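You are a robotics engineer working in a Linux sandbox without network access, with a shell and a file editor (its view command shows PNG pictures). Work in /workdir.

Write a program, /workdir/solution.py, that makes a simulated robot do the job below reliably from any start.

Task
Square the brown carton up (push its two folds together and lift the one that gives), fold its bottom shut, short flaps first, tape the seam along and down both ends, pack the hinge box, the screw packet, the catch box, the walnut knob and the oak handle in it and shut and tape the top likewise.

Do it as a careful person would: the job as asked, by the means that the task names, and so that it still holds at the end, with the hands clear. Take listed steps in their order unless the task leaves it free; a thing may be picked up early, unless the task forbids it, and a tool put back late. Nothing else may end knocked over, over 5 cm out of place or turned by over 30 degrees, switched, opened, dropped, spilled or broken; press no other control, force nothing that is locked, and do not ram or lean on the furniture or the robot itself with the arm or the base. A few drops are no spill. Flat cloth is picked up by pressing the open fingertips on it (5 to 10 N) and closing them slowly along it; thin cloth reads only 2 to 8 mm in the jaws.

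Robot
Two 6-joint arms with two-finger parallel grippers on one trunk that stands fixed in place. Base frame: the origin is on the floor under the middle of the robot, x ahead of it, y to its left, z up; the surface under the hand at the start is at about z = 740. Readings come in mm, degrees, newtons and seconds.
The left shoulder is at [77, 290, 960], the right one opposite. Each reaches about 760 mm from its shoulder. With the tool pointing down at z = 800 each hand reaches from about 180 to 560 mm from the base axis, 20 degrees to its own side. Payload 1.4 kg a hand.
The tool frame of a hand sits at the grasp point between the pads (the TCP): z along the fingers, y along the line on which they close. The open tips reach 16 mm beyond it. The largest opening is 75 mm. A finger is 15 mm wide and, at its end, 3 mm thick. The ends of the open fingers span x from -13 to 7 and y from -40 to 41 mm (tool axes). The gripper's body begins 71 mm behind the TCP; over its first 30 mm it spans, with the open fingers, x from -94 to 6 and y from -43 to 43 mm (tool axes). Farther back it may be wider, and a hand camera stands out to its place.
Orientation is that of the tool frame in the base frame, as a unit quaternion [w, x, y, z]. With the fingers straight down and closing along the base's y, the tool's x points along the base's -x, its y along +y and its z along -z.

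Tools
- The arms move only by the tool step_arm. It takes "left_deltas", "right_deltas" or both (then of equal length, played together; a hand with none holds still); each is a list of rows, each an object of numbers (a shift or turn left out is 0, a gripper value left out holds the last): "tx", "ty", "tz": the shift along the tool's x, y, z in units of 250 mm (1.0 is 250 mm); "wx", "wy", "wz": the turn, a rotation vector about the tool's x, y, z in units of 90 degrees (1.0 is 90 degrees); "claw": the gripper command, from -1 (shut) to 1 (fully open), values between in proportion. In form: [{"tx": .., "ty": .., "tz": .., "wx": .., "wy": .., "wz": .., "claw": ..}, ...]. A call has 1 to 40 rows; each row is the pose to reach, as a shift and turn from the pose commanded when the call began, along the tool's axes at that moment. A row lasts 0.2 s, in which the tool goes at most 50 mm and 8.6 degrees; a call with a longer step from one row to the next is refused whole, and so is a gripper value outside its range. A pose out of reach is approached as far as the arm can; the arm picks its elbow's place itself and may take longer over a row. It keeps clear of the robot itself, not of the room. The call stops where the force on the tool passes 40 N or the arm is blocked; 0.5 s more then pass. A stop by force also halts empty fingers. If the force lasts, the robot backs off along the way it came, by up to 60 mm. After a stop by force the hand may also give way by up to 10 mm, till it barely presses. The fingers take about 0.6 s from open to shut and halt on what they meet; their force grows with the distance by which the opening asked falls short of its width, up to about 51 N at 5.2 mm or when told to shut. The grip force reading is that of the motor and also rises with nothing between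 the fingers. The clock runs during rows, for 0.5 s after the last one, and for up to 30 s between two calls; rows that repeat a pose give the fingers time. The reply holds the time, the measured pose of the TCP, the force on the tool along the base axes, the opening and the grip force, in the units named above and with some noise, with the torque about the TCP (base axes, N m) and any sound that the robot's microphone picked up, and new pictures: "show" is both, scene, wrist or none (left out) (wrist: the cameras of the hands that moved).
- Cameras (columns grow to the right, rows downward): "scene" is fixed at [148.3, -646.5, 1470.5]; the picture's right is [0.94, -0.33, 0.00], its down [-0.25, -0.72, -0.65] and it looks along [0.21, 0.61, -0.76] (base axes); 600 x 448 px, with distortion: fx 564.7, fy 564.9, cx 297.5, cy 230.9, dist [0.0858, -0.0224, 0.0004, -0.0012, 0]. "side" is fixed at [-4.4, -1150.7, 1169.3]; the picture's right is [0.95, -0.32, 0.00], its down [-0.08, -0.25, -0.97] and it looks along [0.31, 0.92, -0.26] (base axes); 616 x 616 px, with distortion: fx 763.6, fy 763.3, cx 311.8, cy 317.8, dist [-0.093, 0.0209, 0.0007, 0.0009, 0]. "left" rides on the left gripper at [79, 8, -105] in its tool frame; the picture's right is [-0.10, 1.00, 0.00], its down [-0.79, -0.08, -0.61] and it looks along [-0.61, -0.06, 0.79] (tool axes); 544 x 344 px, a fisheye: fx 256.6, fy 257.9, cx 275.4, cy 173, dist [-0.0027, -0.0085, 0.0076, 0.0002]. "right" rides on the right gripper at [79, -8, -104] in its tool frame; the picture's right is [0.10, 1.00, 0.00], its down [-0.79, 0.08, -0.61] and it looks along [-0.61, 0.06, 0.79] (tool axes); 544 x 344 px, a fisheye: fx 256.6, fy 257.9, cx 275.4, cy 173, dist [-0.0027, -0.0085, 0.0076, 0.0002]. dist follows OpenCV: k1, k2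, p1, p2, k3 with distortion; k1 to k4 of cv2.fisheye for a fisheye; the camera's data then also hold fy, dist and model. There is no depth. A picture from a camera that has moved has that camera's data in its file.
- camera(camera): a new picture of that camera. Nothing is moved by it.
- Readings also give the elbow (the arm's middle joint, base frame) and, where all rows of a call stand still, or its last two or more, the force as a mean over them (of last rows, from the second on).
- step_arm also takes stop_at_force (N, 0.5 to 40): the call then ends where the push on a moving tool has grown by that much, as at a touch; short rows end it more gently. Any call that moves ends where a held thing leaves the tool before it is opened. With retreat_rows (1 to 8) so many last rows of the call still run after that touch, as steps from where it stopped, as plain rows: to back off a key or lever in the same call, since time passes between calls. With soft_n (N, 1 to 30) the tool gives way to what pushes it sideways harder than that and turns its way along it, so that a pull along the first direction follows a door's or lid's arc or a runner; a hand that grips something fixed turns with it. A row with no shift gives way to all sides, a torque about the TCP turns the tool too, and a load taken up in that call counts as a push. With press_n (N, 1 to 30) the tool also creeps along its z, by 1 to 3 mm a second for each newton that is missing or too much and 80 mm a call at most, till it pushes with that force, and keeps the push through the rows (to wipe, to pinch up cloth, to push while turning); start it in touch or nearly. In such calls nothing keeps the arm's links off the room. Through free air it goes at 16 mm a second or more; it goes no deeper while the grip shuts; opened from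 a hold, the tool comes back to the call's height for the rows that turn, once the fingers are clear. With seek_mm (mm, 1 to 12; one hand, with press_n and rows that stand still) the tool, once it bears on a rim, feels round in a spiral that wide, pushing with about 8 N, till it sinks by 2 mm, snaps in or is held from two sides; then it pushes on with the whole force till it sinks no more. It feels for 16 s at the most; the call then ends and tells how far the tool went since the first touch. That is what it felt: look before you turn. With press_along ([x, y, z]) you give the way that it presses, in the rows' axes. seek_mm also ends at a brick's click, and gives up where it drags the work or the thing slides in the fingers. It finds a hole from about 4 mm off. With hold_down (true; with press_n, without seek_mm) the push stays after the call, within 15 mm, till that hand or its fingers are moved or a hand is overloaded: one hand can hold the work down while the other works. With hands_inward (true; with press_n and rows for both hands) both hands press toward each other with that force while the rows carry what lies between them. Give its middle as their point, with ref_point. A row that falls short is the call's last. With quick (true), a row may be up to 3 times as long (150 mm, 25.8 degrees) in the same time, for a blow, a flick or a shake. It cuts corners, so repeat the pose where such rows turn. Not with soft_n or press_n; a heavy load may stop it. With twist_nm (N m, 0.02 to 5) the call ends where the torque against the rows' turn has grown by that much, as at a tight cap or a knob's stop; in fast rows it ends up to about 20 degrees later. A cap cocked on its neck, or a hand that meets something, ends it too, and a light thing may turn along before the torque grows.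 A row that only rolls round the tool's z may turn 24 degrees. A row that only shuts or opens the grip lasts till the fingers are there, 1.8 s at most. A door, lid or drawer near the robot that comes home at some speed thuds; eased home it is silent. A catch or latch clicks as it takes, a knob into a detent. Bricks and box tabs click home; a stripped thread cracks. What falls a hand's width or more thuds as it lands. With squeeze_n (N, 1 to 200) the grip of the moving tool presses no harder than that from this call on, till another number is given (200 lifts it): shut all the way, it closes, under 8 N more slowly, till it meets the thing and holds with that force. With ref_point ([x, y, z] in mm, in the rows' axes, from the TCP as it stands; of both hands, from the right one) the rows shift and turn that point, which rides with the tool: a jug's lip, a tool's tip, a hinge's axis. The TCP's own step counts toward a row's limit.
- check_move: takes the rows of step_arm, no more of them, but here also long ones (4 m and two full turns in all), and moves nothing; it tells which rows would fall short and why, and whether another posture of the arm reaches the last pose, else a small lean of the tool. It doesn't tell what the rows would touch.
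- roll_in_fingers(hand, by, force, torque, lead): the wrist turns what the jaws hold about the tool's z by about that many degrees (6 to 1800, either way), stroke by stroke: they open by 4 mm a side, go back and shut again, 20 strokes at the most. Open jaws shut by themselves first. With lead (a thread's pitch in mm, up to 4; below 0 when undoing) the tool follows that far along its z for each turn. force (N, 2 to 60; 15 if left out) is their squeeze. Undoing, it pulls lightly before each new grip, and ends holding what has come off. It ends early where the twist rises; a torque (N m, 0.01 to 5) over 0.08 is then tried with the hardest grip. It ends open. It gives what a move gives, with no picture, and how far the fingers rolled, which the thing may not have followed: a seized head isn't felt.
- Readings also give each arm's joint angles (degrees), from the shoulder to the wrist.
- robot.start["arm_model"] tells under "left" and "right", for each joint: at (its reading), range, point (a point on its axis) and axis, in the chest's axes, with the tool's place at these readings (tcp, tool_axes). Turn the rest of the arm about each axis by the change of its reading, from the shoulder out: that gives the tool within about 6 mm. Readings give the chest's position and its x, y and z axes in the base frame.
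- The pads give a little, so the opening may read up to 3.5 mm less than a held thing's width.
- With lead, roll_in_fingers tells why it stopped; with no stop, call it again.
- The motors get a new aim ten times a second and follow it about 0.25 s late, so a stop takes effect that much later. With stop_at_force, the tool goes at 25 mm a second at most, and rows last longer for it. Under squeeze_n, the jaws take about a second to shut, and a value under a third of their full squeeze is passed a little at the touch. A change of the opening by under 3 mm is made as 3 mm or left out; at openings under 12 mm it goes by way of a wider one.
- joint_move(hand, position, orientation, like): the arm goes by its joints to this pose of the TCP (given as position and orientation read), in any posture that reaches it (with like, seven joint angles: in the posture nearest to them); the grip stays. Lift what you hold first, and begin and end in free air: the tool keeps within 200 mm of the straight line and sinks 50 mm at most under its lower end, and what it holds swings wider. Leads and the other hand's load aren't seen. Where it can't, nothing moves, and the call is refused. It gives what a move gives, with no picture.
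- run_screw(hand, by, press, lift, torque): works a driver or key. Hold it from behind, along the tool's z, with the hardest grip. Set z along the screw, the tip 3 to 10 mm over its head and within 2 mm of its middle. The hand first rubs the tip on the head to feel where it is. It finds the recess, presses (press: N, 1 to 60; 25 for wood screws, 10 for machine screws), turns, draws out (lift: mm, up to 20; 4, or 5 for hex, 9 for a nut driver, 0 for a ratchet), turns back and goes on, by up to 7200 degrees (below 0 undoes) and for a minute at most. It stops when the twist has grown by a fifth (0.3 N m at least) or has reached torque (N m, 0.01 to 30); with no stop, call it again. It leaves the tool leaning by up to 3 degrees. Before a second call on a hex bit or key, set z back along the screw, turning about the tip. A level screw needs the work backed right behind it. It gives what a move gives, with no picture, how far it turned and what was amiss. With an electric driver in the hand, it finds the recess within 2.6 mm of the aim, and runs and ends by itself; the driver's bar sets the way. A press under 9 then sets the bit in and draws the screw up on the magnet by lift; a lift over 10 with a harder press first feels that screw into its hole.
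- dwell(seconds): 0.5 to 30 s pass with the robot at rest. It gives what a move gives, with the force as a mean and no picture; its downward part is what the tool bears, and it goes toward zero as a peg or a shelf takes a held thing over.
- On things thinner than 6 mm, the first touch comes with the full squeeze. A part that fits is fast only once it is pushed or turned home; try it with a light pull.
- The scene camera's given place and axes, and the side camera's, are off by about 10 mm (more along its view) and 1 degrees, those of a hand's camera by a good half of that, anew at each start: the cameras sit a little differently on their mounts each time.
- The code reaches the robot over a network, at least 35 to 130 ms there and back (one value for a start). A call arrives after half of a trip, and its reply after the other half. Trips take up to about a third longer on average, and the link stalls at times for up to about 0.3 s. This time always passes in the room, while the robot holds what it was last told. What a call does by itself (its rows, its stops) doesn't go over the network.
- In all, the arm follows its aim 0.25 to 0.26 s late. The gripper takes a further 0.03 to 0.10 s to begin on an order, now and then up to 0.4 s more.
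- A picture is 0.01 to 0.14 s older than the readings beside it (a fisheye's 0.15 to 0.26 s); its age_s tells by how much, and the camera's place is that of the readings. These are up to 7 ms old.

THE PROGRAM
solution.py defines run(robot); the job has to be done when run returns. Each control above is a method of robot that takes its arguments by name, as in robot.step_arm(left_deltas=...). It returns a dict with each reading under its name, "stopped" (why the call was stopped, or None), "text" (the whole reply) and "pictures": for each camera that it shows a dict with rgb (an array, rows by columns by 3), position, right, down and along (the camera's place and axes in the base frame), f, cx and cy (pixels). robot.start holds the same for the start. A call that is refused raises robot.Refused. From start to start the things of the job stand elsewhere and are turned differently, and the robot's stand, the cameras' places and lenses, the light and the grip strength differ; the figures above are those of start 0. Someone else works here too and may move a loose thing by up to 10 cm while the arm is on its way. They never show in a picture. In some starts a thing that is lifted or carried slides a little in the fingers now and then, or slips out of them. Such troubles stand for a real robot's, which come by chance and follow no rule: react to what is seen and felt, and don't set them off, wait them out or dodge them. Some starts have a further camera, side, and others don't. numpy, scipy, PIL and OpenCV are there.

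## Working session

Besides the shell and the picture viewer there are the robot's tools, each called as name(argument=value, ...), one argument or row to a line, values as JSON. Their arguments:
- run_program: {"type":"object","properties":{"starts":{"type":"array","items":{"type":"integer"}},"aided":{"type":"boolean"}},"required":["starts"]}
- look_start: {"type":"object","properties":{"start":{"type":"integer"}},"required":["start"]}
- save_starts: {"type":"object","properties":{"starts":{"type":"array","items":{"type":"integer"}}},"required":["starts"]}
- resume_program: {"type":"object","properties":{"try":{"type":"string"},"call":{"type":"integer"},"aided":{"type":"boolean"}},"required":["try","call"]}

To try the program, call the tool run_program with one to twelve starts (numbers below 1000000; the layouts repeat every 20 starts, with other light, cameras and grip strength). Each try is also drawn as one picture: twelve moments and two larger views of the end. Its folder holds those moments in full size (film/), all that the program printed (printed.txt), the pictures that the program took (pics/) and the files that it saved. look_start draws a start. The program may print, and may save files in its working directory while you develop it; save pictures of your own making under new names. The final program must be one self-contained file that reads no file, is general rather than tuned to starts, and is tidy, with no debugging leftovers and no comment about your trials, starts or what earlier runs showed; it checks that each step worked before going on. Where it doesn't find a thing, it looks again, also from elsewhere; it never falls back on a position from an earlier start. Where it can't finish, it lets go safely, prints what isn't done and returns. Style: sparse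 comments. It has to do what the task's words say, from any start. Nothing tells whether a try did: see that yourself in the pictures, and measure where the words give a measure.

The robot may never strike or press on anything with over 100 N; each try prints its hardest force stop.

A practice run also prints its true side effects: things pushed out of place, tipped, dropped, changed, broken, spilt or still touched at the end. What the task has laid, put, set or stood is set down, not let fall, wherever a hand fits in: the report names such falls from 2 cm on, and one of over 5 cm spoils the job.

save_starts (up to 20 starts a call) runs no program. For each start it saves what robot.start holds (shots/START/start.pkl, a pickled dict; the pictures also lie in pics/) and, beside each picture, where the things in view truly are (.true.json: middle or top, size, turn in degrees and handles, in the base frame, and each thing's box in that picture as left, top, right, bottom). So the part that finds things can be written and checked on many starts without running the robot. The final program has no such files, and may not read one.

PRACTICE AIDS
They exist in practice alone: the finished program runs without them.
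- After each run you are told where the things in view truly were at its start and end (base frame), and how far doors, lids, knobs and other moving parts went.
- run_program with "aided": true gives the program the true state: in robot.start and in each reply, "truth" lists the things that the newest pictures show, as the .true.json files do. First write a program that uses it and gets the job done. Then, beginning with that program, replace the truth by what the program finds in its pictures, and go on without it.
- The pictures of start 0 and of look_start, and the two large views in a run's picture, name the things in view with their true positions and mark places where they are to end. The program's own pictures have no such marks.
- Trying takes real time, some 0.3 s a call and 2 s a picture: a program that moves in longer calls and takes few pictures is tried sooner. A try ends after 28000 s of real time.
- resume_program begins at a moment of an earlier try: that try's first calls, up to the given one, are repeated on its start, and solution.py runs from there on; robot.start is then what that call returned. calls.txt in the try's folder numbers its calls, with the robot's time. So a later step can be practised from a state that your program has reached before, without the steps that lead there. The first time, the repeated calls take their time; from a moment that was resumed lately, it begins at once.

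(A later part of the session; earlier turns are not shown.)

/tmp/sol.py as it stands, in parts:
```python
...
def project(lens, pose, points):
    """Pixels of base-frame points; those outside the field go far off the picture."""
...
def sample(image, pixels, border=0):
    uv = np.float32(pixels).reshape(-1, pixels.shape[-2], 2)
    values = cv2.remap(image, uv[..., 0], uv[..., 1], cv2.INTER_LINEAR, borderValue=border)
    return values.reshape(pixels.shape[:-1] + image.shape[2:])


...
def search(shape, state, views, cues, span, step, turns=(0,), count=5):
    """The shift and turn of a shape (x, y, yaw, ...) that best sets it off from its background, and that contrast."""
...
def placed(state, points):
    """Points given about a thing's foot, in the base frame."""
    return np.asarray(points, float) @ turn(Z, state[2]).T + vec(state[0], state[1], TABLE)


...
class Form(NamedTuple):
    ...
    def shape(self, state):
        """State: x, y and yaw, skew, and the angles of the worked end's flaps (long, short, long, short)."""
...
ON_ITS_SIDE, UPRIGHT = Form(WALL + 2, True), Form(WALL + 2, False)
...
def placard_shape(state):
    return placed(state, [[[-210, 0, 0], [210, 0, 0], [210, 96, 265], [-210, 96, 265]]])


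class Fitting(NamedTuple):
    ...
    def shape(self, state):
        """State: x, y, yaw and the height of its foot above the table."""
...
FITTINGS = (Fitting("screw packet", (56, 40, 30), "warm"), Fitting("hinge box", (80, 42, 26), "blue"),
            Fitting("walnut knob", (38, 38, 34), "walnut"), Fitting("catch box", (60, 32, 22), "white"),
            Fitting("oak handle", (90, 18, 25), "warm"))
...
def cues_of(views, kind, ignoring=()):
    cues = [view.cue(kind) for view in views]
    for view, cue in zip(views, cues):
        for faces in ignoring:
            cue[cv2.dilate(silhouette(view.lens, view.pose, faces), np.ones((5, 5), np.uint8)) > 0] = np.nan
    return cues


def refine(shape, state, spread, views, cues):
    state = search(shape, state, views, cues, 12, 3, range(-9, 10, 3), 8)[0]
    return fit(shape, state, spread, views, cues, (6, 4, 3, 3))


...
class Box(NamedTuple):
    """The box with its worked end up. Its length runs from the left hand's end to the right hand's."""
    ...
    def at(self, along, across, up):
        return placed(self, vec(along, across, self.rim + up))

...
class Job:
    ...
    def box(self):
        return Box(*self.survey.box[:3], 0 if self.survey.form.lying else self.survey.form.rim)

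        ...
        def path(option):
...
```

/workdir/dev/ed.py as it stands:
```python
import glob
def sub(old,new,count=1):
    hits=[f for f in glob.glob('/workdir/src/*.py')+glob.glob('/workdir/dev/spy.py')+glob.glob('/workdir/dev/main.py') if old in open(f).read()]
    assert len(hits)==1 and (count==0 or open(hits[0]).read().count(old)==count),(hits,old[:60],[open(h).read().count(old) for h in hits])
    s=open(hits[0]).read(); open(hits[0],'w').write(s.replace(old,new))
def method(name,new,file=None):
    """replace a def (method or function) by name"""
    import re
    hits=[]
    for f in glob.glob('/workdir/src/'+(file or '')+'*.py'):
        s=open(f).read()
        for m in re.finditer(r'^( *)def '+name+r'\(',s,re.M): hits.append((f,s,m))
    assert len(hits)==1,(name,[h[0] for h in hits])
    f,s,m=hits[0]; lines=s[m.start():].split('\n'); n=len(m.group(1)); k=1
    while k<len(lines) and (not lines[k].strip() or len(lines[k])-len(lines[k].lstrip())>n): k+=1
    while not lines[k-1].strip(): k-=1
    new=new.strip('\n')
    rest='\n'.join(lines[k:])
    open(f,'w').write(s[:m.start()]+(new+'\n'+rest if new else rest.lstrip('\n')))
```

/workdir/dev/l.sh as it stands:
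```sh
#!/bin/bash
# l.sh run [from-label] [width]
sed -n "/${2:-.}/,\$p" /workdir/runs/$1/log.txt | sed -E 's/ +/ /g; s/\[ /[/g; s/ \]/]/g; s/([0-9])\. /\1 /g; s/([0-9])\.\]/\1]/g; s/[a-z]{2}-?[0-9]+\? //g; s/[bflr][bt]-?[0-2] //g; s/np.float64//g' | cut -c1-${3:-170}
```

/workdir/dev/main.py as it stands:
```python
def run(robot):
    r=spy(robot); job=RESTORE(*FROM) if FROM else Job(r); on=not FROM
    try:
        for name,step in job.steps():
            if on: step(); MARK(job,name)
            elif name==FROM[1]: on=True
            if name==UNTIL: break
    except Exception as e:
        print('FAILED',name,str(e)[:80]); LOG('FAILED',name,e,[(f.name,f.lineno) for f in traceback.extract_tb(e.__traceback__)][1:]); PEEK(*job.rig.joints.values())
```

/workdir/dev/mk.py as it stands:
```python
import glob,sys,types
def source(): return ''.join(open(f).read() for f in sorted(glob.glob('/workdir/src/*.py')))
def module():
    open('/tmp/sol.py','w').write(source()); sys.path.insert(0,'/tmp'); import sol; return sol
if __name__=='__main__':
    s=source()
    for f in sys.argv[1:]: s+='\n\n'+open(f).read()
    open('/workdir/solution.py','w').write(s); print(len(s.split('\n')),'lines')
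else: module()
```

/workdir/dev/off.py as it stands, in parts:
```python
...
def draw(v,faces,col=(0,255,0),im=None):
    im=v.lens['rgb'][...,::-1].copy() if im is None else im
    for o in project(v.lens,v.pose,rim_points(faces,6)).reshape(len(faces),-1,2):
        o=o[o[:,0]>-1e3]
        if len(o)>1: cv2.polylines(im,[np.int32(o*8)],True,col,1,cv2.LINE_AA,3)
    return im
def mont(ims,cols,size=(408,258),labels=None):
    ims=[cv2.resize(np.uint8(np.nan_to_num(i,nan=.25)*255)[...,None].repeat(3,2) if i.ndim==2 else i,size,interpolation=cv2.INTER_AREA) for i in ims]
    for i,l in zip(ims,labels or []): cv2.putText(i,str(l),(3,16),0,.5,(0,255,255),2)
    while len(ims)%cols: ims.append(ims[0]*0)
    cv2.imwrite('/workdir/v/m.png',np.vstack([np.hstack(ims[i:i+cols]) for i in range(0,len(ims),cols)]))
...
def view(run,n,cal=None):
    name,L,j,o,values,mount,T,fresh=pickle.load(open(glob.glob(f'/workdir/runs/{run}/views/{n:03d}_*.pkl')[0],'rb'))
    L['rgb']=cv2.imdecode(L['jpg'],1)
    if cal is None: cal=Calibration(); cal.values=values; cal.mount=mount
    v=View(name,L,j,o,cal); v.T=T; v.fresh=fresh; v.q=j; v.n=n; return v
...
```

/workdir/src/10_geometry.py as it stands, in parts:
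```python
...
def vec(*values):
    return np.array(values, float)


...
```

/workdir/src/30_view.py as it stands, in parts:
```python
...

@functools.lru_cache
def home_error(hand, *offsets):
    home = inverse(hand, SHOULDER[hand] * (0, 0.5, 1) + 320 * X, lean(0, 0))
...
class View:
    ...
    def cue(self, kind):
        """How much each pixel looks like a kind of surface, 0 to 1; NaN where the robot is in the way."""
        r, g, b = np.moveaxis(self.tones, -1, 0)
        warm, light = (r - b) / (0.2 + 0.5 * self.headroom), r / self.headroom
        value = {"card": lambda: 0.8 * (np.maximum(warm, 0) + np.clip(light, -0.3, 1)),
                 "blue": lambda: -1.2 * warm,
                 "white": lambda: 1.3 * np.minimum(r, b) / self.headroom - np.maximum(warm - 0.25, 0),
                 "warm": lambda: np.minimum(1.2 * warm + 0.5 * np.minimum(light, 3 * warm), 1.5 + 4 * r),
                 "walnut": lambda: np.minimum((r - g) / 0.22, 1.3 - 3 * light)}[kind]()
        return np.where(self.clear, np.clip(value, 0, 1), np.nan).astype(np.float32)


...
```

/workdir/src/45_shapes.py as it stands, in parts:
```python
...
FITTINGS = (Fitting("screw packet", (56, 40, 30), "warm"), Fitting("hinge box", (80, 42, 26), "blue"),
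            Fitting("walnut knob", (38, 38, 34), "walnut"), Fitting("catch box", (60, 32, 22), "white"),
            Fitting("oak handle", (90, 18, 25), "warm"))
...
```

resume_program(
  try="066_start1",
  call=104,
  aided=true,
)

```text
start 1: the program ran to its end; ended at 925 s after 265 calls; force stops 0; side effects: none; picture: runs/067_start1/film.png
truly, at the start (base frame, mm): brown carton middle [423.0, -116.0, 742.0], turned -93.0 degrees; hinge box middle [612.0, 183.0, 761.0], turned -51.0 degrees; brown carton inside top [381.0, -114.0, 808.0], turned -93.0 degrees; screw packet middle [549.0, 113.0, 763.0], turned -40.0 degrees; catch box middle [477.0, 187.0, 759.0], turned -47.0 degrees; walnut knob middle [535.0, 262.0, 765.0], turned -135.0 degrees; oak handle middle [441.0, 288.0, 760.0], turned -129.0 degrees; brown carton front bottom flap middle [342.0, -112.0, 742.0], turned to 0.0 degrees (shut 90.0, open 0.0); brown carton left bottom flap middle [347.0, -82.0, 748.0], turned to 0.0 degrees (shut 90.0, open 0.0); brown carton back bottom flap middle [335.0, -241.0, 750.0], turned to 0.0 degrees (shut 90.0, open 0.0); brown carton left wall middle [424.0, -86.0, 748.0], turned to 2.0 degrees (shut 90.0, open 0.0); brown carton back wall middle [417.0, -245.0, 750.0], turned to 178.0 degrees (shut 90.0, open 0.0); brown carton right bottom flap middle [338.0, -272.0, 744.0], turned to -0.0 degrees (shut 90.0, open 0.0); brown carton right wall middle [415.0, -276.0, 744.0], turned to 2.0 degrees (shut 90.0, open 0.0); brown carton left top flap middle [502.0, -89.0, 748.0], turned to 0.0 degrees (shut 90.0, open 0.0); brown carton front top flap middle [504.0, -120.0, 742.0], turned to 0.0 degrees (shut 90.0, open 0.0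)
truly, at the end (base frame, mm): brown carton middle [490.0, -65.0, 790.0], turned -44.0 degrees; hinge box middle [612.0, 183.0, 761.0], turned -51.0 degrees; brown carton inside top [443.0, -113.0, 748.0], turned -44.0 degrees; screw packet middle [549.0, 113.0, 763.0], turned -39.0 degrees; catch box middle [476.0, 187.0, 759.0], turned -48.0 degrees; walnut knob middle [535.0, 261.0, 765.0], turned -135.0 degrees; oak handle middle [442.0, 287.0, 760.0], turned -129.0 degrees; blue tape gun middle [444.0, -566.0, 769.0], turned 22.0 degrees; brown carton left top flap middle [401.0, -70.0, 833.0], turned to 91.3 degrees (shut 90.0, open 0.0); brown carton left wall middle [376.0, -48.0, 790.0], turned to 87.0 degrees (shut 90.0, open 0.0); brown carton back top flap middle [425.0, -141.0, 838.0], turned to 90.4 degrees (shut 90.0, open 0.0); brown carton front top flap middle [466.0, -89.0, 838.0], turned to 90.4 degrees (shut 90.0, open 0.0); brown carton left bottom flap middle [401.0, -69.0, 750.0], turned to 97.5 degrees (shut 90.0, open 0.0); brown carton back wall middle [401.0, -165.0, 790.0], turned to 93.0 degrees (shut 90.0, open 0.0); brown carton right top flap middle [490.0, -160.0, 834.0], turned to 90.5 degrees (shut 90.0, open 0.0); brown carton back bottom flap middle [425.0, -141.0, 742.0], turned to 90.5 degrees (shut 90.0, open 0.0)
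truly, parts that move: brown carton front bottom flap turns from 90 (shut) to 0 (open) degrees: 0 at the start, -1.5 to 90.7 on the way, 90.4 at the end; brown carton left bottom flap turns from 90 (shut) to 0 (open) degrees: 0 at the start, 0 to 166.2 on the way, 97.5 at the end; brown carton back bottom flap turns from 90 (shut) to 0 (open) degrees: 0 at the start, -13.4 to 90.7 on the way, 90.5 at the end; brown carton left wall turns from 90 (shut) to 0 (open) degrees: 2 at the start, 2 to 135 on the way, 87 at the end; brown carton back wall turns from 90 (shut) to 0 (open) degrees: 178 at the start, 45 to 178 on the way, 93 at the end; brown carton right bottom flap turns from 90 (shut) to 0 (open) degrees: -0 at the start, -0 to 168.7 on the way, 98.9 at the end; brown carton right wall turns from 90 (shut) to 0 (open) degrees: 2 at the start, 2 to 135 on the way, 87 at the end; brown carton left top flap turns from 90 (shut) to 0 (open) degrees: 0 at the start, -0.6 to 153.2 on the way, 91.3 at the end
```

```bash
cd /workdir && dev/l.sh 067_start1 . 210
```

```text
108 ready [-1.3 -0.5 0.5] [-3.1 -0.7 -1] | C[336, -169, 854] y-47 t90 bb-5 lw80 rw80 
110 in [0.3 -0.9 2.3] [-0.5 1.5 2.1] | C[341, -176, 854] y-47 t90 bb-5 lb156 rb135 lw87 rw87 
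113 pliers [0.9 -1.6 -2.3] [0.3 0.5 1.4] 17.70 15.60 | C[338, -170, 870] y-46 t90 lb166 rb169 lw89 rw89 
121 box [388.3 -133.5 -47 -1.8 -0.2 102 -8 85] 0.93 | [390 -131.5] -46.9 | C[340, -176, 854] y-47 t90 bb-5 lb100 rb102 lw88 rw88 
121 ## shorts 281
126 pressed [0.7 21.4 6.9] [-1.6 -24.8 4.8] [0.9 -0.8 13.3] [0 0.6 11.8] | C[339, -173, 854] y-47 t90 bb91 fb91 lb100 rb101 lw87 rw87 
132 box [388.8 -130.1 -46.1 -3.9 49.4 91.6 47.4 79.6] 0.92 | [389 -130] -47.1 | C[338, -174, 854] y-47 t90 bb53 fb53 lb100 rb101 lw87 rw87 
132 ## longs 320
135 gun [445.1 -571.4 26.1] 0.74 0.81 | [444, -567, 769] 27 t0
137 gun held 21.80 [-0.4 0.4 2.2]
144 over [-60.1 -0.2 4.7] [-0.7 -0.6 19.9] [127.1 -0.3 -42.4] [-0.6 -0.7 -2.9] | C[338, -173, 854] y-47 t90 bb91 fb91 lb100 rb101 lw87 
145 > heard: rip
146 press [-60.1 -0.2 4.7] [-0.1 -0.1 19.8] [108.8 -1.4 -45.9] [5.5 -4.7 -3.7] | C[339, -173, 854] y-47 t90 bb91 fb91 lb100 rb101 lw87 
147 > heard: rip
148 up [-59.9 -0.3 4.8] [-0.9 0.3 18.5] [101 -2.9 -6.2] [6.1 -4.8 -3.1] | C[335, -168, 858] y-47 t90 bb91 fb91 lb100 rb101 lw87 
149 > heard: rip, rip, rip
150 top [-60.4 -0.1 4.4] [-0.1 0.8 19.3] [35.8 -0.5 12.5] [1.6 -1.6 8.2] | C[339, -173, 854] y-47 t90 bb91 fb91 lb100 rb102 lw87 
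152 > heard: rip, rip, rip, rip
154 end [49.9 21.7 5.9] [-0.6 1.1 17.5] [-87.8 7.8 11.1] [1 -1.2 6.3] | C[339, -173, 854] y-47 t90 bb91 fb91 lb100 rb101 lw87 rw87 
155 > heard: rip, rip
156 down [49.7 21.9 5.9] [-0.6 -0.1 18.5] [-92.2 -10.4 -36.6] [-4.2 3.3 -2.7] | C[349, -197, 854] y-41 t90 bb91 fb91 lb100 rb102 lw87 rw87 
157 > heard: rip, snap
158 cut [49.8 21.8 6] [-0.4 0.8 18.9] [-94.9 -0.6 -39.9] [-4.9 4.7 -3.8] | C[351, -195, 854] y-42 t90 bb91 fb91 lb100 rb102 lw87 rw87 
164 gun laid [-1.3 -1.1 2.2]
171 box [394.8 -148.5 -42.3 -2.5 77.3 80.5 79.7 79.6] 0.88 | [396.5 -148.5] -41.7 | C[350, -196, 854] y-42 t90 bb91 fb91 lb100 rb102 lw87 rw87 
175 ## tape 528
179 squeezed [-8 9.3 1.4] [8.3 -7.1 1.8] | C[349, -195, 855] y-41 t90 bb91 fb91 lb100 rb102 lw87 rw87 
181 lifted [-5.8 3.6 -1.8] [3.6 -3.8 -0.2] | C[399, -138, 927] y-42 t175 bb91 fb91 lb100 rb102 lw87 rw87 
184 lying [-0.8 8.7 10.8] [-0.8 1 13.7] | C[428, -123, 875] y-81 t180 bb91 fb91 lb99 rb101 lw87 rw87 
190 box [428.2 -123.3 -80.5 2.2 -6.8 -6.7 -6.6 -1] 0.90 | [429 -125.5] -80.51011 | C[428, -123, 875] y-81 t180 bb91 fb91 lb99 rb101 lw87 rw87 
190 ## tip 570
190 workplace Box(x=430, y=-100, yaw=-44, rim=99) 20.42
190 pinch (55, 35, -20) 45.18
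195 pinched 10.90 [-1.8 -1.6 3.3] | C[434, -123, 875] y-79 t180 fb91 lb99 ft-12 lw87 rw87 
197 hang [-1.2 1.5 -0.3] | C[481, -46, 814] y-44 t99 fb91 lb99 ft-5 lw87 rw87 
199 down [-0.4 0.5 2.9] | C[485, -55, 790] y-44 t90 fb91 lb98 ft3 lw87 rw87 
206 box [437.3 -108.4 -43.7 2.3 -2.6 -4 -9.8 1.3] 0.97 | [439.5 -107.5] -43.3 | C[483, -56, 790] y-43 t90 fb91 lb98 ft-5 lw87 rw87 
207 ## upend 619
207 grasp screw packet [320.6 12 0] 32.13
209 screw packet [546.6 111.3 140 6.1] 1.00 0.99 | [549, 113, 763] -40 t0
209 grasp screw packet [320 12 0] 29.98
211 held 39.40 [1.4 -0.6 0.4]
216 low [58 -20 -39.2] -61 [1.2 -1.6 4.6] | [549, 113, 763] -40 t0 | C[483, -57, 790] y-43 t90 bb91 fb91 lb98 rb100 ft-5 rw87 
216 | [549, 113, 763] -39 t0
218 ## screw packet 647
218 grasp hinge box [310 20 0] 24.30
220 hinge box [608.5 183.4 128.3 7.3] 0.79 1.00 | [612, 183, 761] -51 t0
220 grasp hinge box [308.3 20 0] 24.62
222 held 41.50 [2.6 -0.2 -0.1]
227 low [3 -20 -44] -65 [-1.7 1.8 1.3] | [612, 183, 761] -51 t0 | C[483, -57, 790] y-43 t90 bb91 fb91 lb98 rb100 ft-5 lw87 rw87 
227 | [612, 183, 761] -51 t0
229 ## hinge box 676
229 grasp walnut knob [-4.6 12 0] 39.20
231 walnut knob [530.6 263.2 9.6 4.7] 0.94 0.96 | [535, 262, 765] -135 t0
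231 grasp walnut knob [-4.5 12 0] 37.62
233 held 36.70 [0.2 0.3 2.6]
239 low [-62 -20 -39.2] -57 [-1.6 2.6 0.5] | [535, 262, 765] -135 t0 | C[480, -56, 790] y-45 t90 bb91 fb91 lb98 rb100 ft-5 lw87 
239 | [535, 261, 765] -135 t0
241 ## walnut knob 707
241 grasp catch box [313 12 0] 27.23
243 catch box [482.9 198.2 43.3 7.6] 0.37 0.41 | [477, 187, 759] -47 t0
245 catch box [477.2 181.8 132.2 5.5] 0.73 0.79 | [477, 187, 759] -47 t0
245 grasp catch box [312.2 12 0] 26.37
249 catch box [477.1 181.4 132 5.4] 0.72 0.78 | [477, 187, 759] -47 t0
249 grasp catch box [312 12 0] 26.30
253 catch box [477.3 181.6 131.7 5.4] 0.70 0.78 | [477, 187, 759] -47 t0
253 grasp catch box [311.7 12 0] 26.36
257 catch box [477.4 181.7 132 5.4] 0.70 0.82 | [477, 187, 759] -47 t0
257 grasp catch box [312 12 0] 26.30
259 held 31.30 [2.7 -0.5 2.5]
267 low [3 -20 -32.7] -43 [1.6 -0.7 -0.2] | [477, 187, 759] -47 t0 | C[475, -53, 790] y-46 t90 bb91 fb91 lb98 rb100 ft-5 rw87 
267 | [476, 187, 759] -48 t0
269 ## catch box 768
269 grasp oak handle [47.5 12 0] 31.74
271 oak handle [441.4 293.8 50 5.2] 0.78 0.72 | [441, 288, 760] -129 t0
273 oak handle [442.3 294.3 51.6 8.3] 0.90 1.00 | [441, 288, 760] -129 t0
273 grasp oak handle [51.6 12 0] 32.23
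275 oak handle [439.2 289.9 50.5 3.5] 0.81 0.95 | [441, 288, 760] -129 t0
275 grasp oak handle [50.5 12 0] 27.46
277 held 17.70 [1.9 -0.5 -1]
282 low [-33 -20 -46.4] -66 [2.7 -3.4 3.7] | [441, 288, 760] -129 t0 | C[475, -53, 790] y-46 t90 bb91 fb91 lb98 rb100 lw87 rw87 
282 | [442, 287, 760] -129 t0
284 ## oak handle 811
289 box [427.9 -104.9 -44.4 2.6 0.9 0.8 -11.7 -1.2] 0.97 | [429.5 -102.5] -45.8 | C[475, -53, 790] y-46 t90 lb98 rb100 ft-5 lw87 rw87 
293 ready [-0.6 -0.2 -1.1] [-1.7 0.6 -1.1] | C[475, -53, 790] y-46 t90 lb98 rb100 ft-5 lw87 rw87 
295 in [0.5 -0.4 2.4] [-0.4 1.8 2.2] | C[474, -51, 790] y-45 t90 bb91 lb98 rb99 lt153 rt138 lw87 rw87 
298 pliers [1.4 -1.9 -0.6] [-1.7 -0.9 -0.2] 30.90 30.90 | C[475, -52, 790] y-45 t90 bb91 lb98 rb99 lt151 rt143 lw87 rw87 
306 box [428.7 -104.3 -44.7 2.5 0.4 85 -8.8 85] 0.94 | [431 -102.5] -44.8 | C[476, -53, 790] y-45 t90 bb91 lb98 ft-5 lt94 rt94 lw87 rw87 
306 ## topshorts 882
311 pressed [-1.9 22.7 5.7] [-0.1 -24.7 3.9] [0.4 0.5 12.4] [-0.1 1 12.7] | C[475, -51, 790] y-45 t90 bb91 fb90 lb98 bt90 ft90 lt94 rt94 lw87 
317 box [428.7 -102.4 -43.5 1.4 50.6 82.3 46.7 81.8] 0.95 | [430 -101] -44.6 | C[475, -51, 790] y-45 t90 bb91 rb99 bt52 ft53 lt94 rt94 lw87 rw87 
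317 ## toplongs 930
320 gun [447.3 -573.1 24.9] 0.72 0.80 | [445, -569, 769] 26 t0
322 gun held 21.80 [-1.4 0.4 0.6]
329 over [-61.1 0.6 4.4] [0.6 -1 19.5] [131.2 -0.3 -42.2] [0.3 -0.7 -4.1] | C[475, -51, 790] y-45 t90 fb90 lb98 bt90 ft90 lt94 rt94 lw87 
330 > heard: rip
331 press [-61 0.6 4.5] [0.4 0.4 18.4] [107.4 1.6 -44.7] [3.5 -3.5 -5.9] | C[475, -51, 790] y-45 t90 fb90 lb98 bt90 ft90 lt94 rt94 lw87 
332 > heard: rip
333 up [-60.9 0.6 4.6] [-0.1 0.3 18.7] [107.3 -0.7 -6.6] [5.8 -4.1 -4.1] | C[475, -51, 790] y-45 t90 fb90 lb98 bt90 ft90 lt94 rt94 lw87 
334 > heard: rip, rip, rip
335 top [-60.8 0.6 4.4] [-0.1 -0.8 19.9] [34.5 -0.8 13] [2.3 -0.7 9.4] | C[475, -51, 790] y-45 t90 fb90 lb98 bt90 ft90 lt94 rt93 lw87 
337 > heard: rip, rip, rip, rip
339 end [44.9 21.3 4.8] [0.1 -0.2 18.2] [-90.6 8 11.5] [0.5 -2.3 5.3] | C[475, -51, 790] y-45 t90 fb90 rb99 bt90 ft90 lt91 rt93 rw87 
340 > heard: rip, rip
341 down [45.5 21.3 5.2] [-1.6 0.4 18] [-93.5 -8.1 -36.4] [-3.8 3.8 -2.7] | C[486, -63, 790] y-43 t90 fb90 rb99 bt90 ft90 lt91 rt92 rw87 
342 > heard: rip, snap
343 cut [45.6 21.3 5] [-0.2 0.1 18.2] [-94.8 -1 -39.3] [-4 5.2 -4.4] | C[490, -65, 790] y-44 t90 fb90 rb99 bt90 ft90 lt91 rt92 rw87 
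349 gun laid [-0.5 -0.7 0.1]
356 box [443.3 -116.1 -43.5 2 76.3 80.3 76.4 78.1] 0.90 | [445.5 -115] -44.0 | C[490, -65, 790] y-44 t90 fb90 lb98 bt90 ft90 lt91 rt90 lw87 rw87 
360 ## toptape 1130
360 shift [441.1 -569.5 21.5] 23.41
362 gun [450.4 -575.3 23.5] 0.96 0.93 | [447, -572, 769] 25 t0
364 gun held 21.80 [-0.7 1.8 1.4]
367 gun laid [2.1 -2.3 2.2]
369 ## gunback 1151
```

View /workdir/runs/067_start1/film.png

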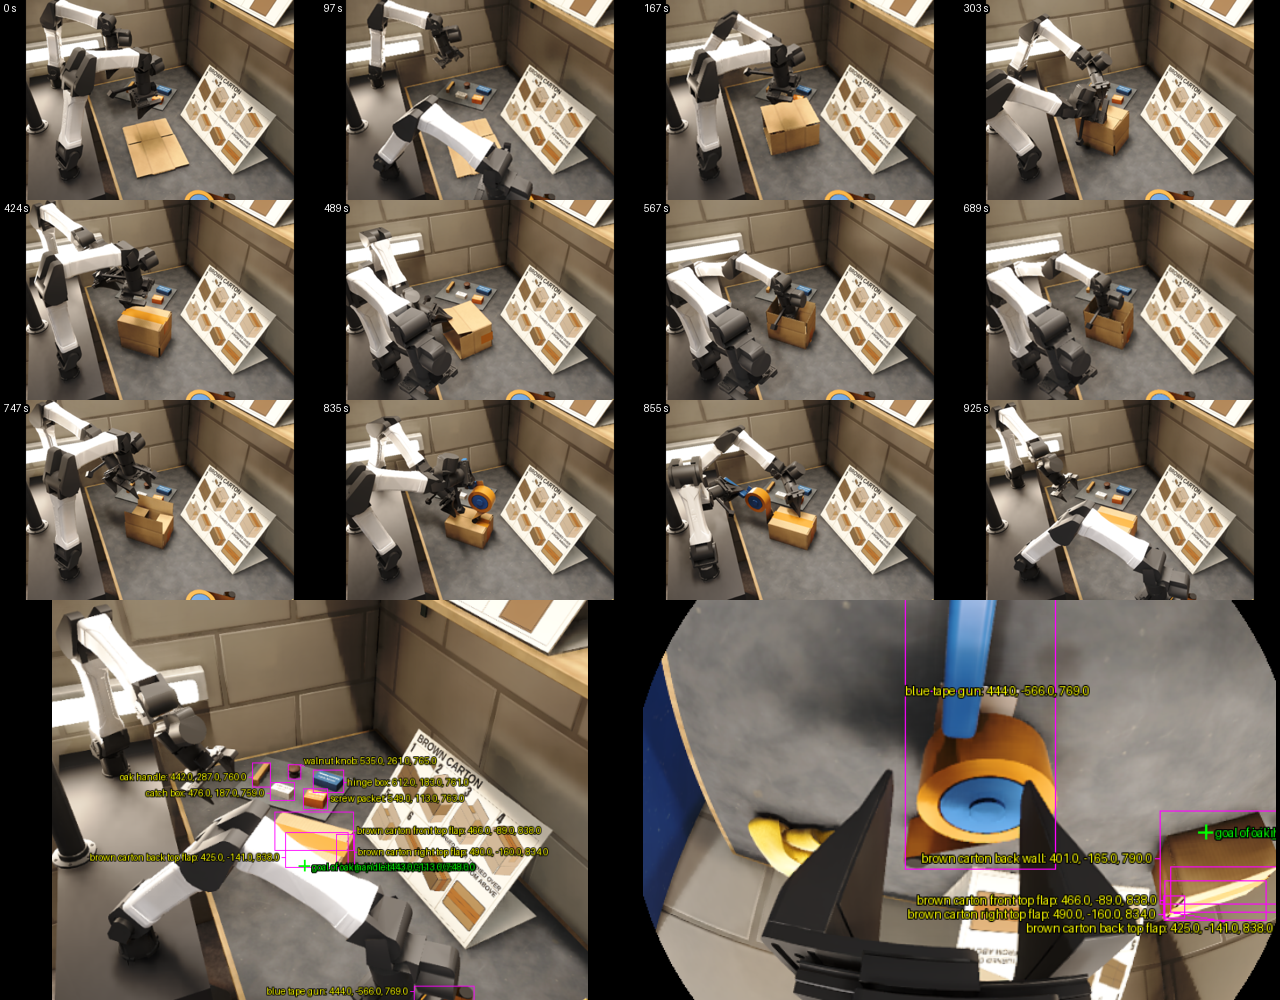

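```bash
cd /workdir && cat > dev/sv.py <<'E'
"""sv.py run cols n... : montage of views"""
import sys; sys.path.insert(0,'/workdir/dev')
from off import *
run=sys.argv[1]; cols=int(sys.argv[2]); ims=[]
for a in sys.argv[3:]:
    r,n=(a.split(':') if ':' in a else (run,a)); ims.append(view(r,int(n)).lens['rgb'][...,::-1].copy())
w=min(544,1280//cols); mont(ims,cols,(w,w*344//544),sys.argv[3:])
E
python3 dev/sv.py 067_start1 3 173 175 171 358 360 356
```

```text
(no output)
```

View /workdir/v/m.png

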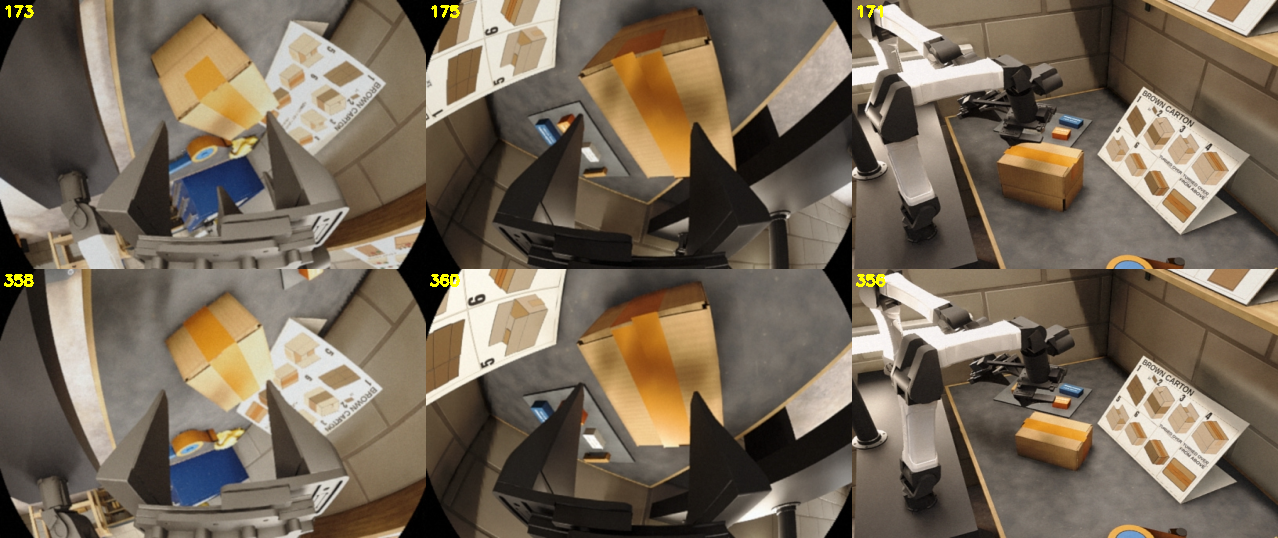

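```bash
cd /workdir && cat > dev/unwrap.py <<'E'
import sys; sys.path.insert(0,'/workdir/dev')
from off import *
import re
def boxes(run):
    out=[]
    for l in open(f'/workdir/runs/{run}/log.txt'):
        m=re.match(r'(\d+) box \[(.*?)\]',l)
        if m: out.append((int(m[1]),vec(*map(float,m[2].split()))))
    return out
def unwrap(v,box):
    s,t=np.meshgrid(np.arange(-190,190.),np.arange(70,-70.,-1))
    P=np.stack([np.clip(s,-96,96),t,2-np.maximum(abs(s)-96,0)],-1)
    P=placed(box,P+box.rim*Z)
    im=sample(v.lens['rgb'],project(v.lens,v.pose,P))[...,::-1].copy()
    for x in (-146,-96,96,146): im[::6,190+x]=(0,255,0)
    im[70,::8]=(0,255,0)
    return im
if __name__=='__main__':
    ims=[]
    for a in sys.argv[1:]:
        run,n,rim=a.split(':'); n=int(n); b=[s for k,s in boxes(run) if k<=n+8][-1]
        ims.append(unwrap(view(run,n),Box(*b[:3],float(rim))))
    mont(ims,2,(570,210),sys.argv[1:])
E
python3 dev/unwrap.py 067_start1:173:162 067_start1:175:162 067_start1:358:99 067_start1:360:99
```

```text
(no output)
```

View /workdir/v/m.png

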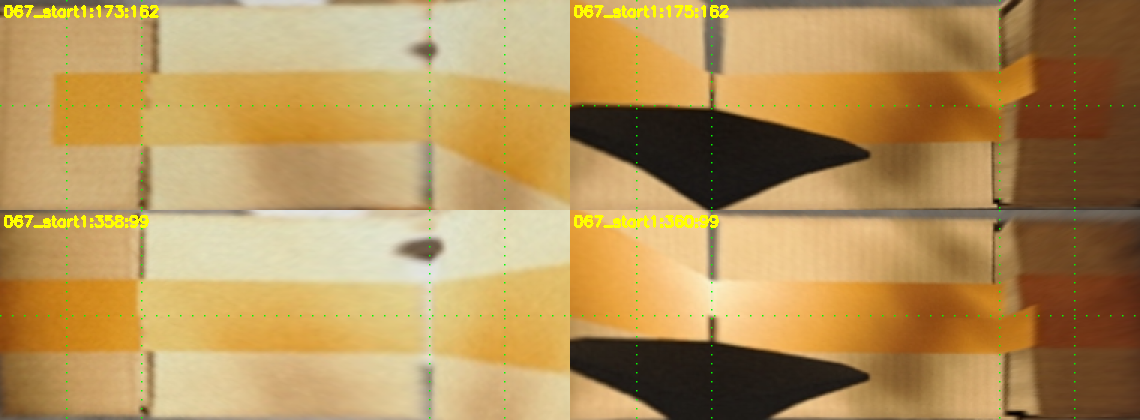

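```bash
cd /workdir && cat > dev/zoom.py <<'E'
"""zoom.py half cols run:n:rim:along ... : crop round the rim's end"""
import sys; sys.path.insert(0,'/workdir/dev')
from unwrap import *
h=int(sys.argv[1]); ims=[]
for a in sys.argv[3:]:
    run,n,rim,al=a.split(':'); n=int(n); b=[s for k,s in boxes(run) if k<=n+8][-1]; v=view(run,n)
    u,w=project(v.lens,v.pose,Box(*b[:3],float(rim)).at(float(al),0,-10))
    ims.append(cv2.resize(cv2.getRectSubPix(v.lens['rgb'][...,::-1].copy(),(2*h,2*h),(u,w)),(300,300),interpolation=cv2.INTER_CUBIC))
mont(ims,int(sys.argv[2]),(300,300),[a.split(':')[0][:3]+':'+a.split(':')[1] for a in sys.argv[3:]])
E
python3 dev/zoom.py 45 4 067_start1:175:162:95 067_start1:168:162:95 067_start1:360:99:95 067_start1:353:99:95
```

```text
(no output)
```

View /workdir/v/m.png

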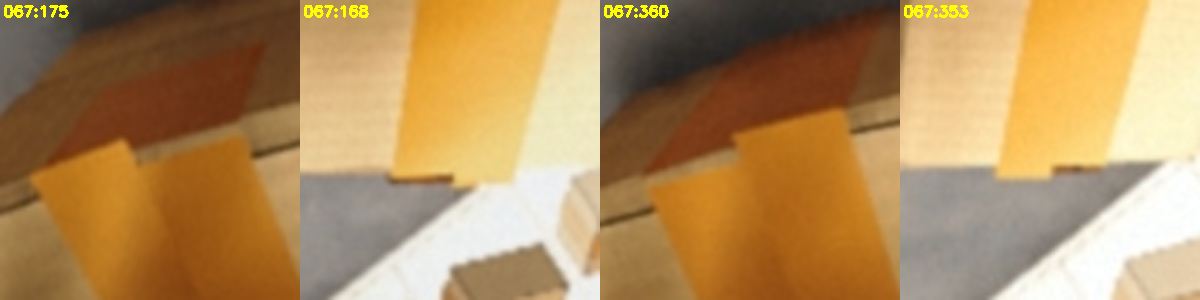

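```bash
cd /workdir && cat > /tmp/a.py <<'E'
import sys; sys.path.insert(0,'dev')
from off import *
ims=[]
for n,k in ((243,3),(247,3),(271,4)):
    v=view('067_start1',n); f=FITTINGS[k]; t=v.T[f.name]; st=np.r_[t['centre'][:2],t['yaw'],8]
    ims+= [draw(v,f.shape(st))]; print(v.headroom)
for n,k in ((243,3),(247,3),(271,4)):
    v=view('067_start1',n); f=FITTINGS[k]
    ims+=cues_of([v],f.cue,[UPRIGHT.shape(vec(437.3,-108.4,-43.7,2.3,-2.6,-4,-9.8,1.3)),placard_shape(vec(649.8,-243.1,-83.5))])
mont(ims,3)
E
python3 /tmp/a.py
```

```text
0.3991751319199004
0.443544352653543
0.4171981459885039
```

View /workdir/v/m.png

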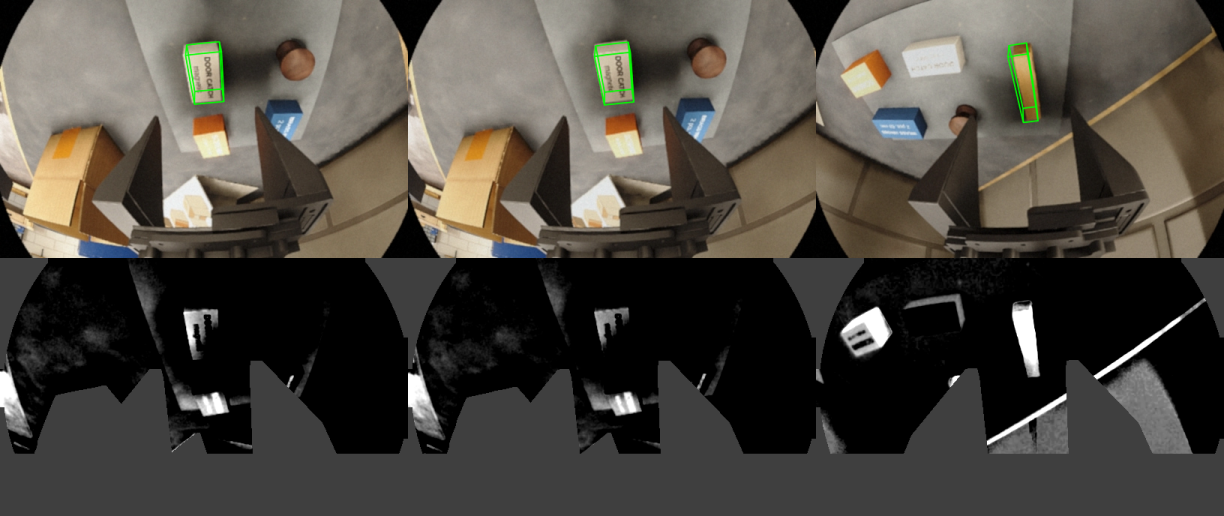

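```bash
cd /workdir && cat > /tmp/e.py <<'E'
import sys; sys.path.insert(0,'/workdir/dev')
from ed import *
sub('''                 "warm": lambda: np.minimum(1.2 * warm + 0.5 * np.minimum(light, 3 * warm), 1.5 + 4 * r),
''','''                 "pale": lambda: 1.3 * relief(b) / self.headroom - 2 * np.maximum(warm - 0.7, 0),
                 "warm": lambda: np.minimum(1.2 * warm + 0.5 * np.clip(3 * warm, -1, np.maximum(light, 0)),
                                            np.maximum(1.5 + 4 * r, 3 * relief(r))),
''')
sub('''@functools.lru_cache
def home_error''','''def relief(tone):
    """How much lighter than its surroundings each spot is, whatever shadow lies on both, print left out."""
    plain = cv2.morphologyEx(tone, cv2.MORPH_CLOSE, np.ones((7, 7)))
    return cv2.morphologyEx(plain, cv2.MORPH_TOPHAT, np.ones((65, 65)))


@functools.lru_cache
def home_error''')
sub('(60, 32, 22), "white")','(60, 32, 22), "pale")')
E
python3 /tmp/e.py; cat > /tmp/a.py <<'E'
import sys; sys.path.insert(0,'dev')
from off import *
ims=[]
for n,k in ((243,3),(245,3),(42,3),(271,4),(273,4),(209,0)):
    v=view('067_start1' if n>104 else '066_start1',n); f=FITTINGS[k]; t=v.T[f.name]; st=np.r_[t['centre'][:2],t['yaw'],8]
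    c=cues_of([v],f.cue); s,con=search(f.shape,st*(1,1,0,1),[v],c,200,6,f.turns); s,ag=refine(f.shape,s,(10,10,10,2),[v],c); print(n,s,st,con,ag)
    ims+=c
mont(ims,3)
E
python3 /tmp/a.py
```

```text
243 [475.4 184.8 134.    5.9] [477. 187. -47.   8.] 0.844443754716353 0.8369565217391305
245 [474.2 186.5 132.7   7.9] [477. 187. -47.   8.] 0.5561494827270508 0.6046511627906976
42 [386.  122.5  89.1   6.9] [477. 187. -47.   8.] 0.5997630755106608 0.7083333333333334
271 [440.6 293.8  51.5   7.2] [ 441.  288. -129.    8.] 0.8860986933988684 0.8387096774193549
273 [442.2 294.   51.6   9.2] [ 441.  288. -129.    8.] 0.938482876481681 1.0
209 [546.2 111.6 140.3   6.5] [549. 113. -40.   8.] 0.9998404891402634 1.0
```

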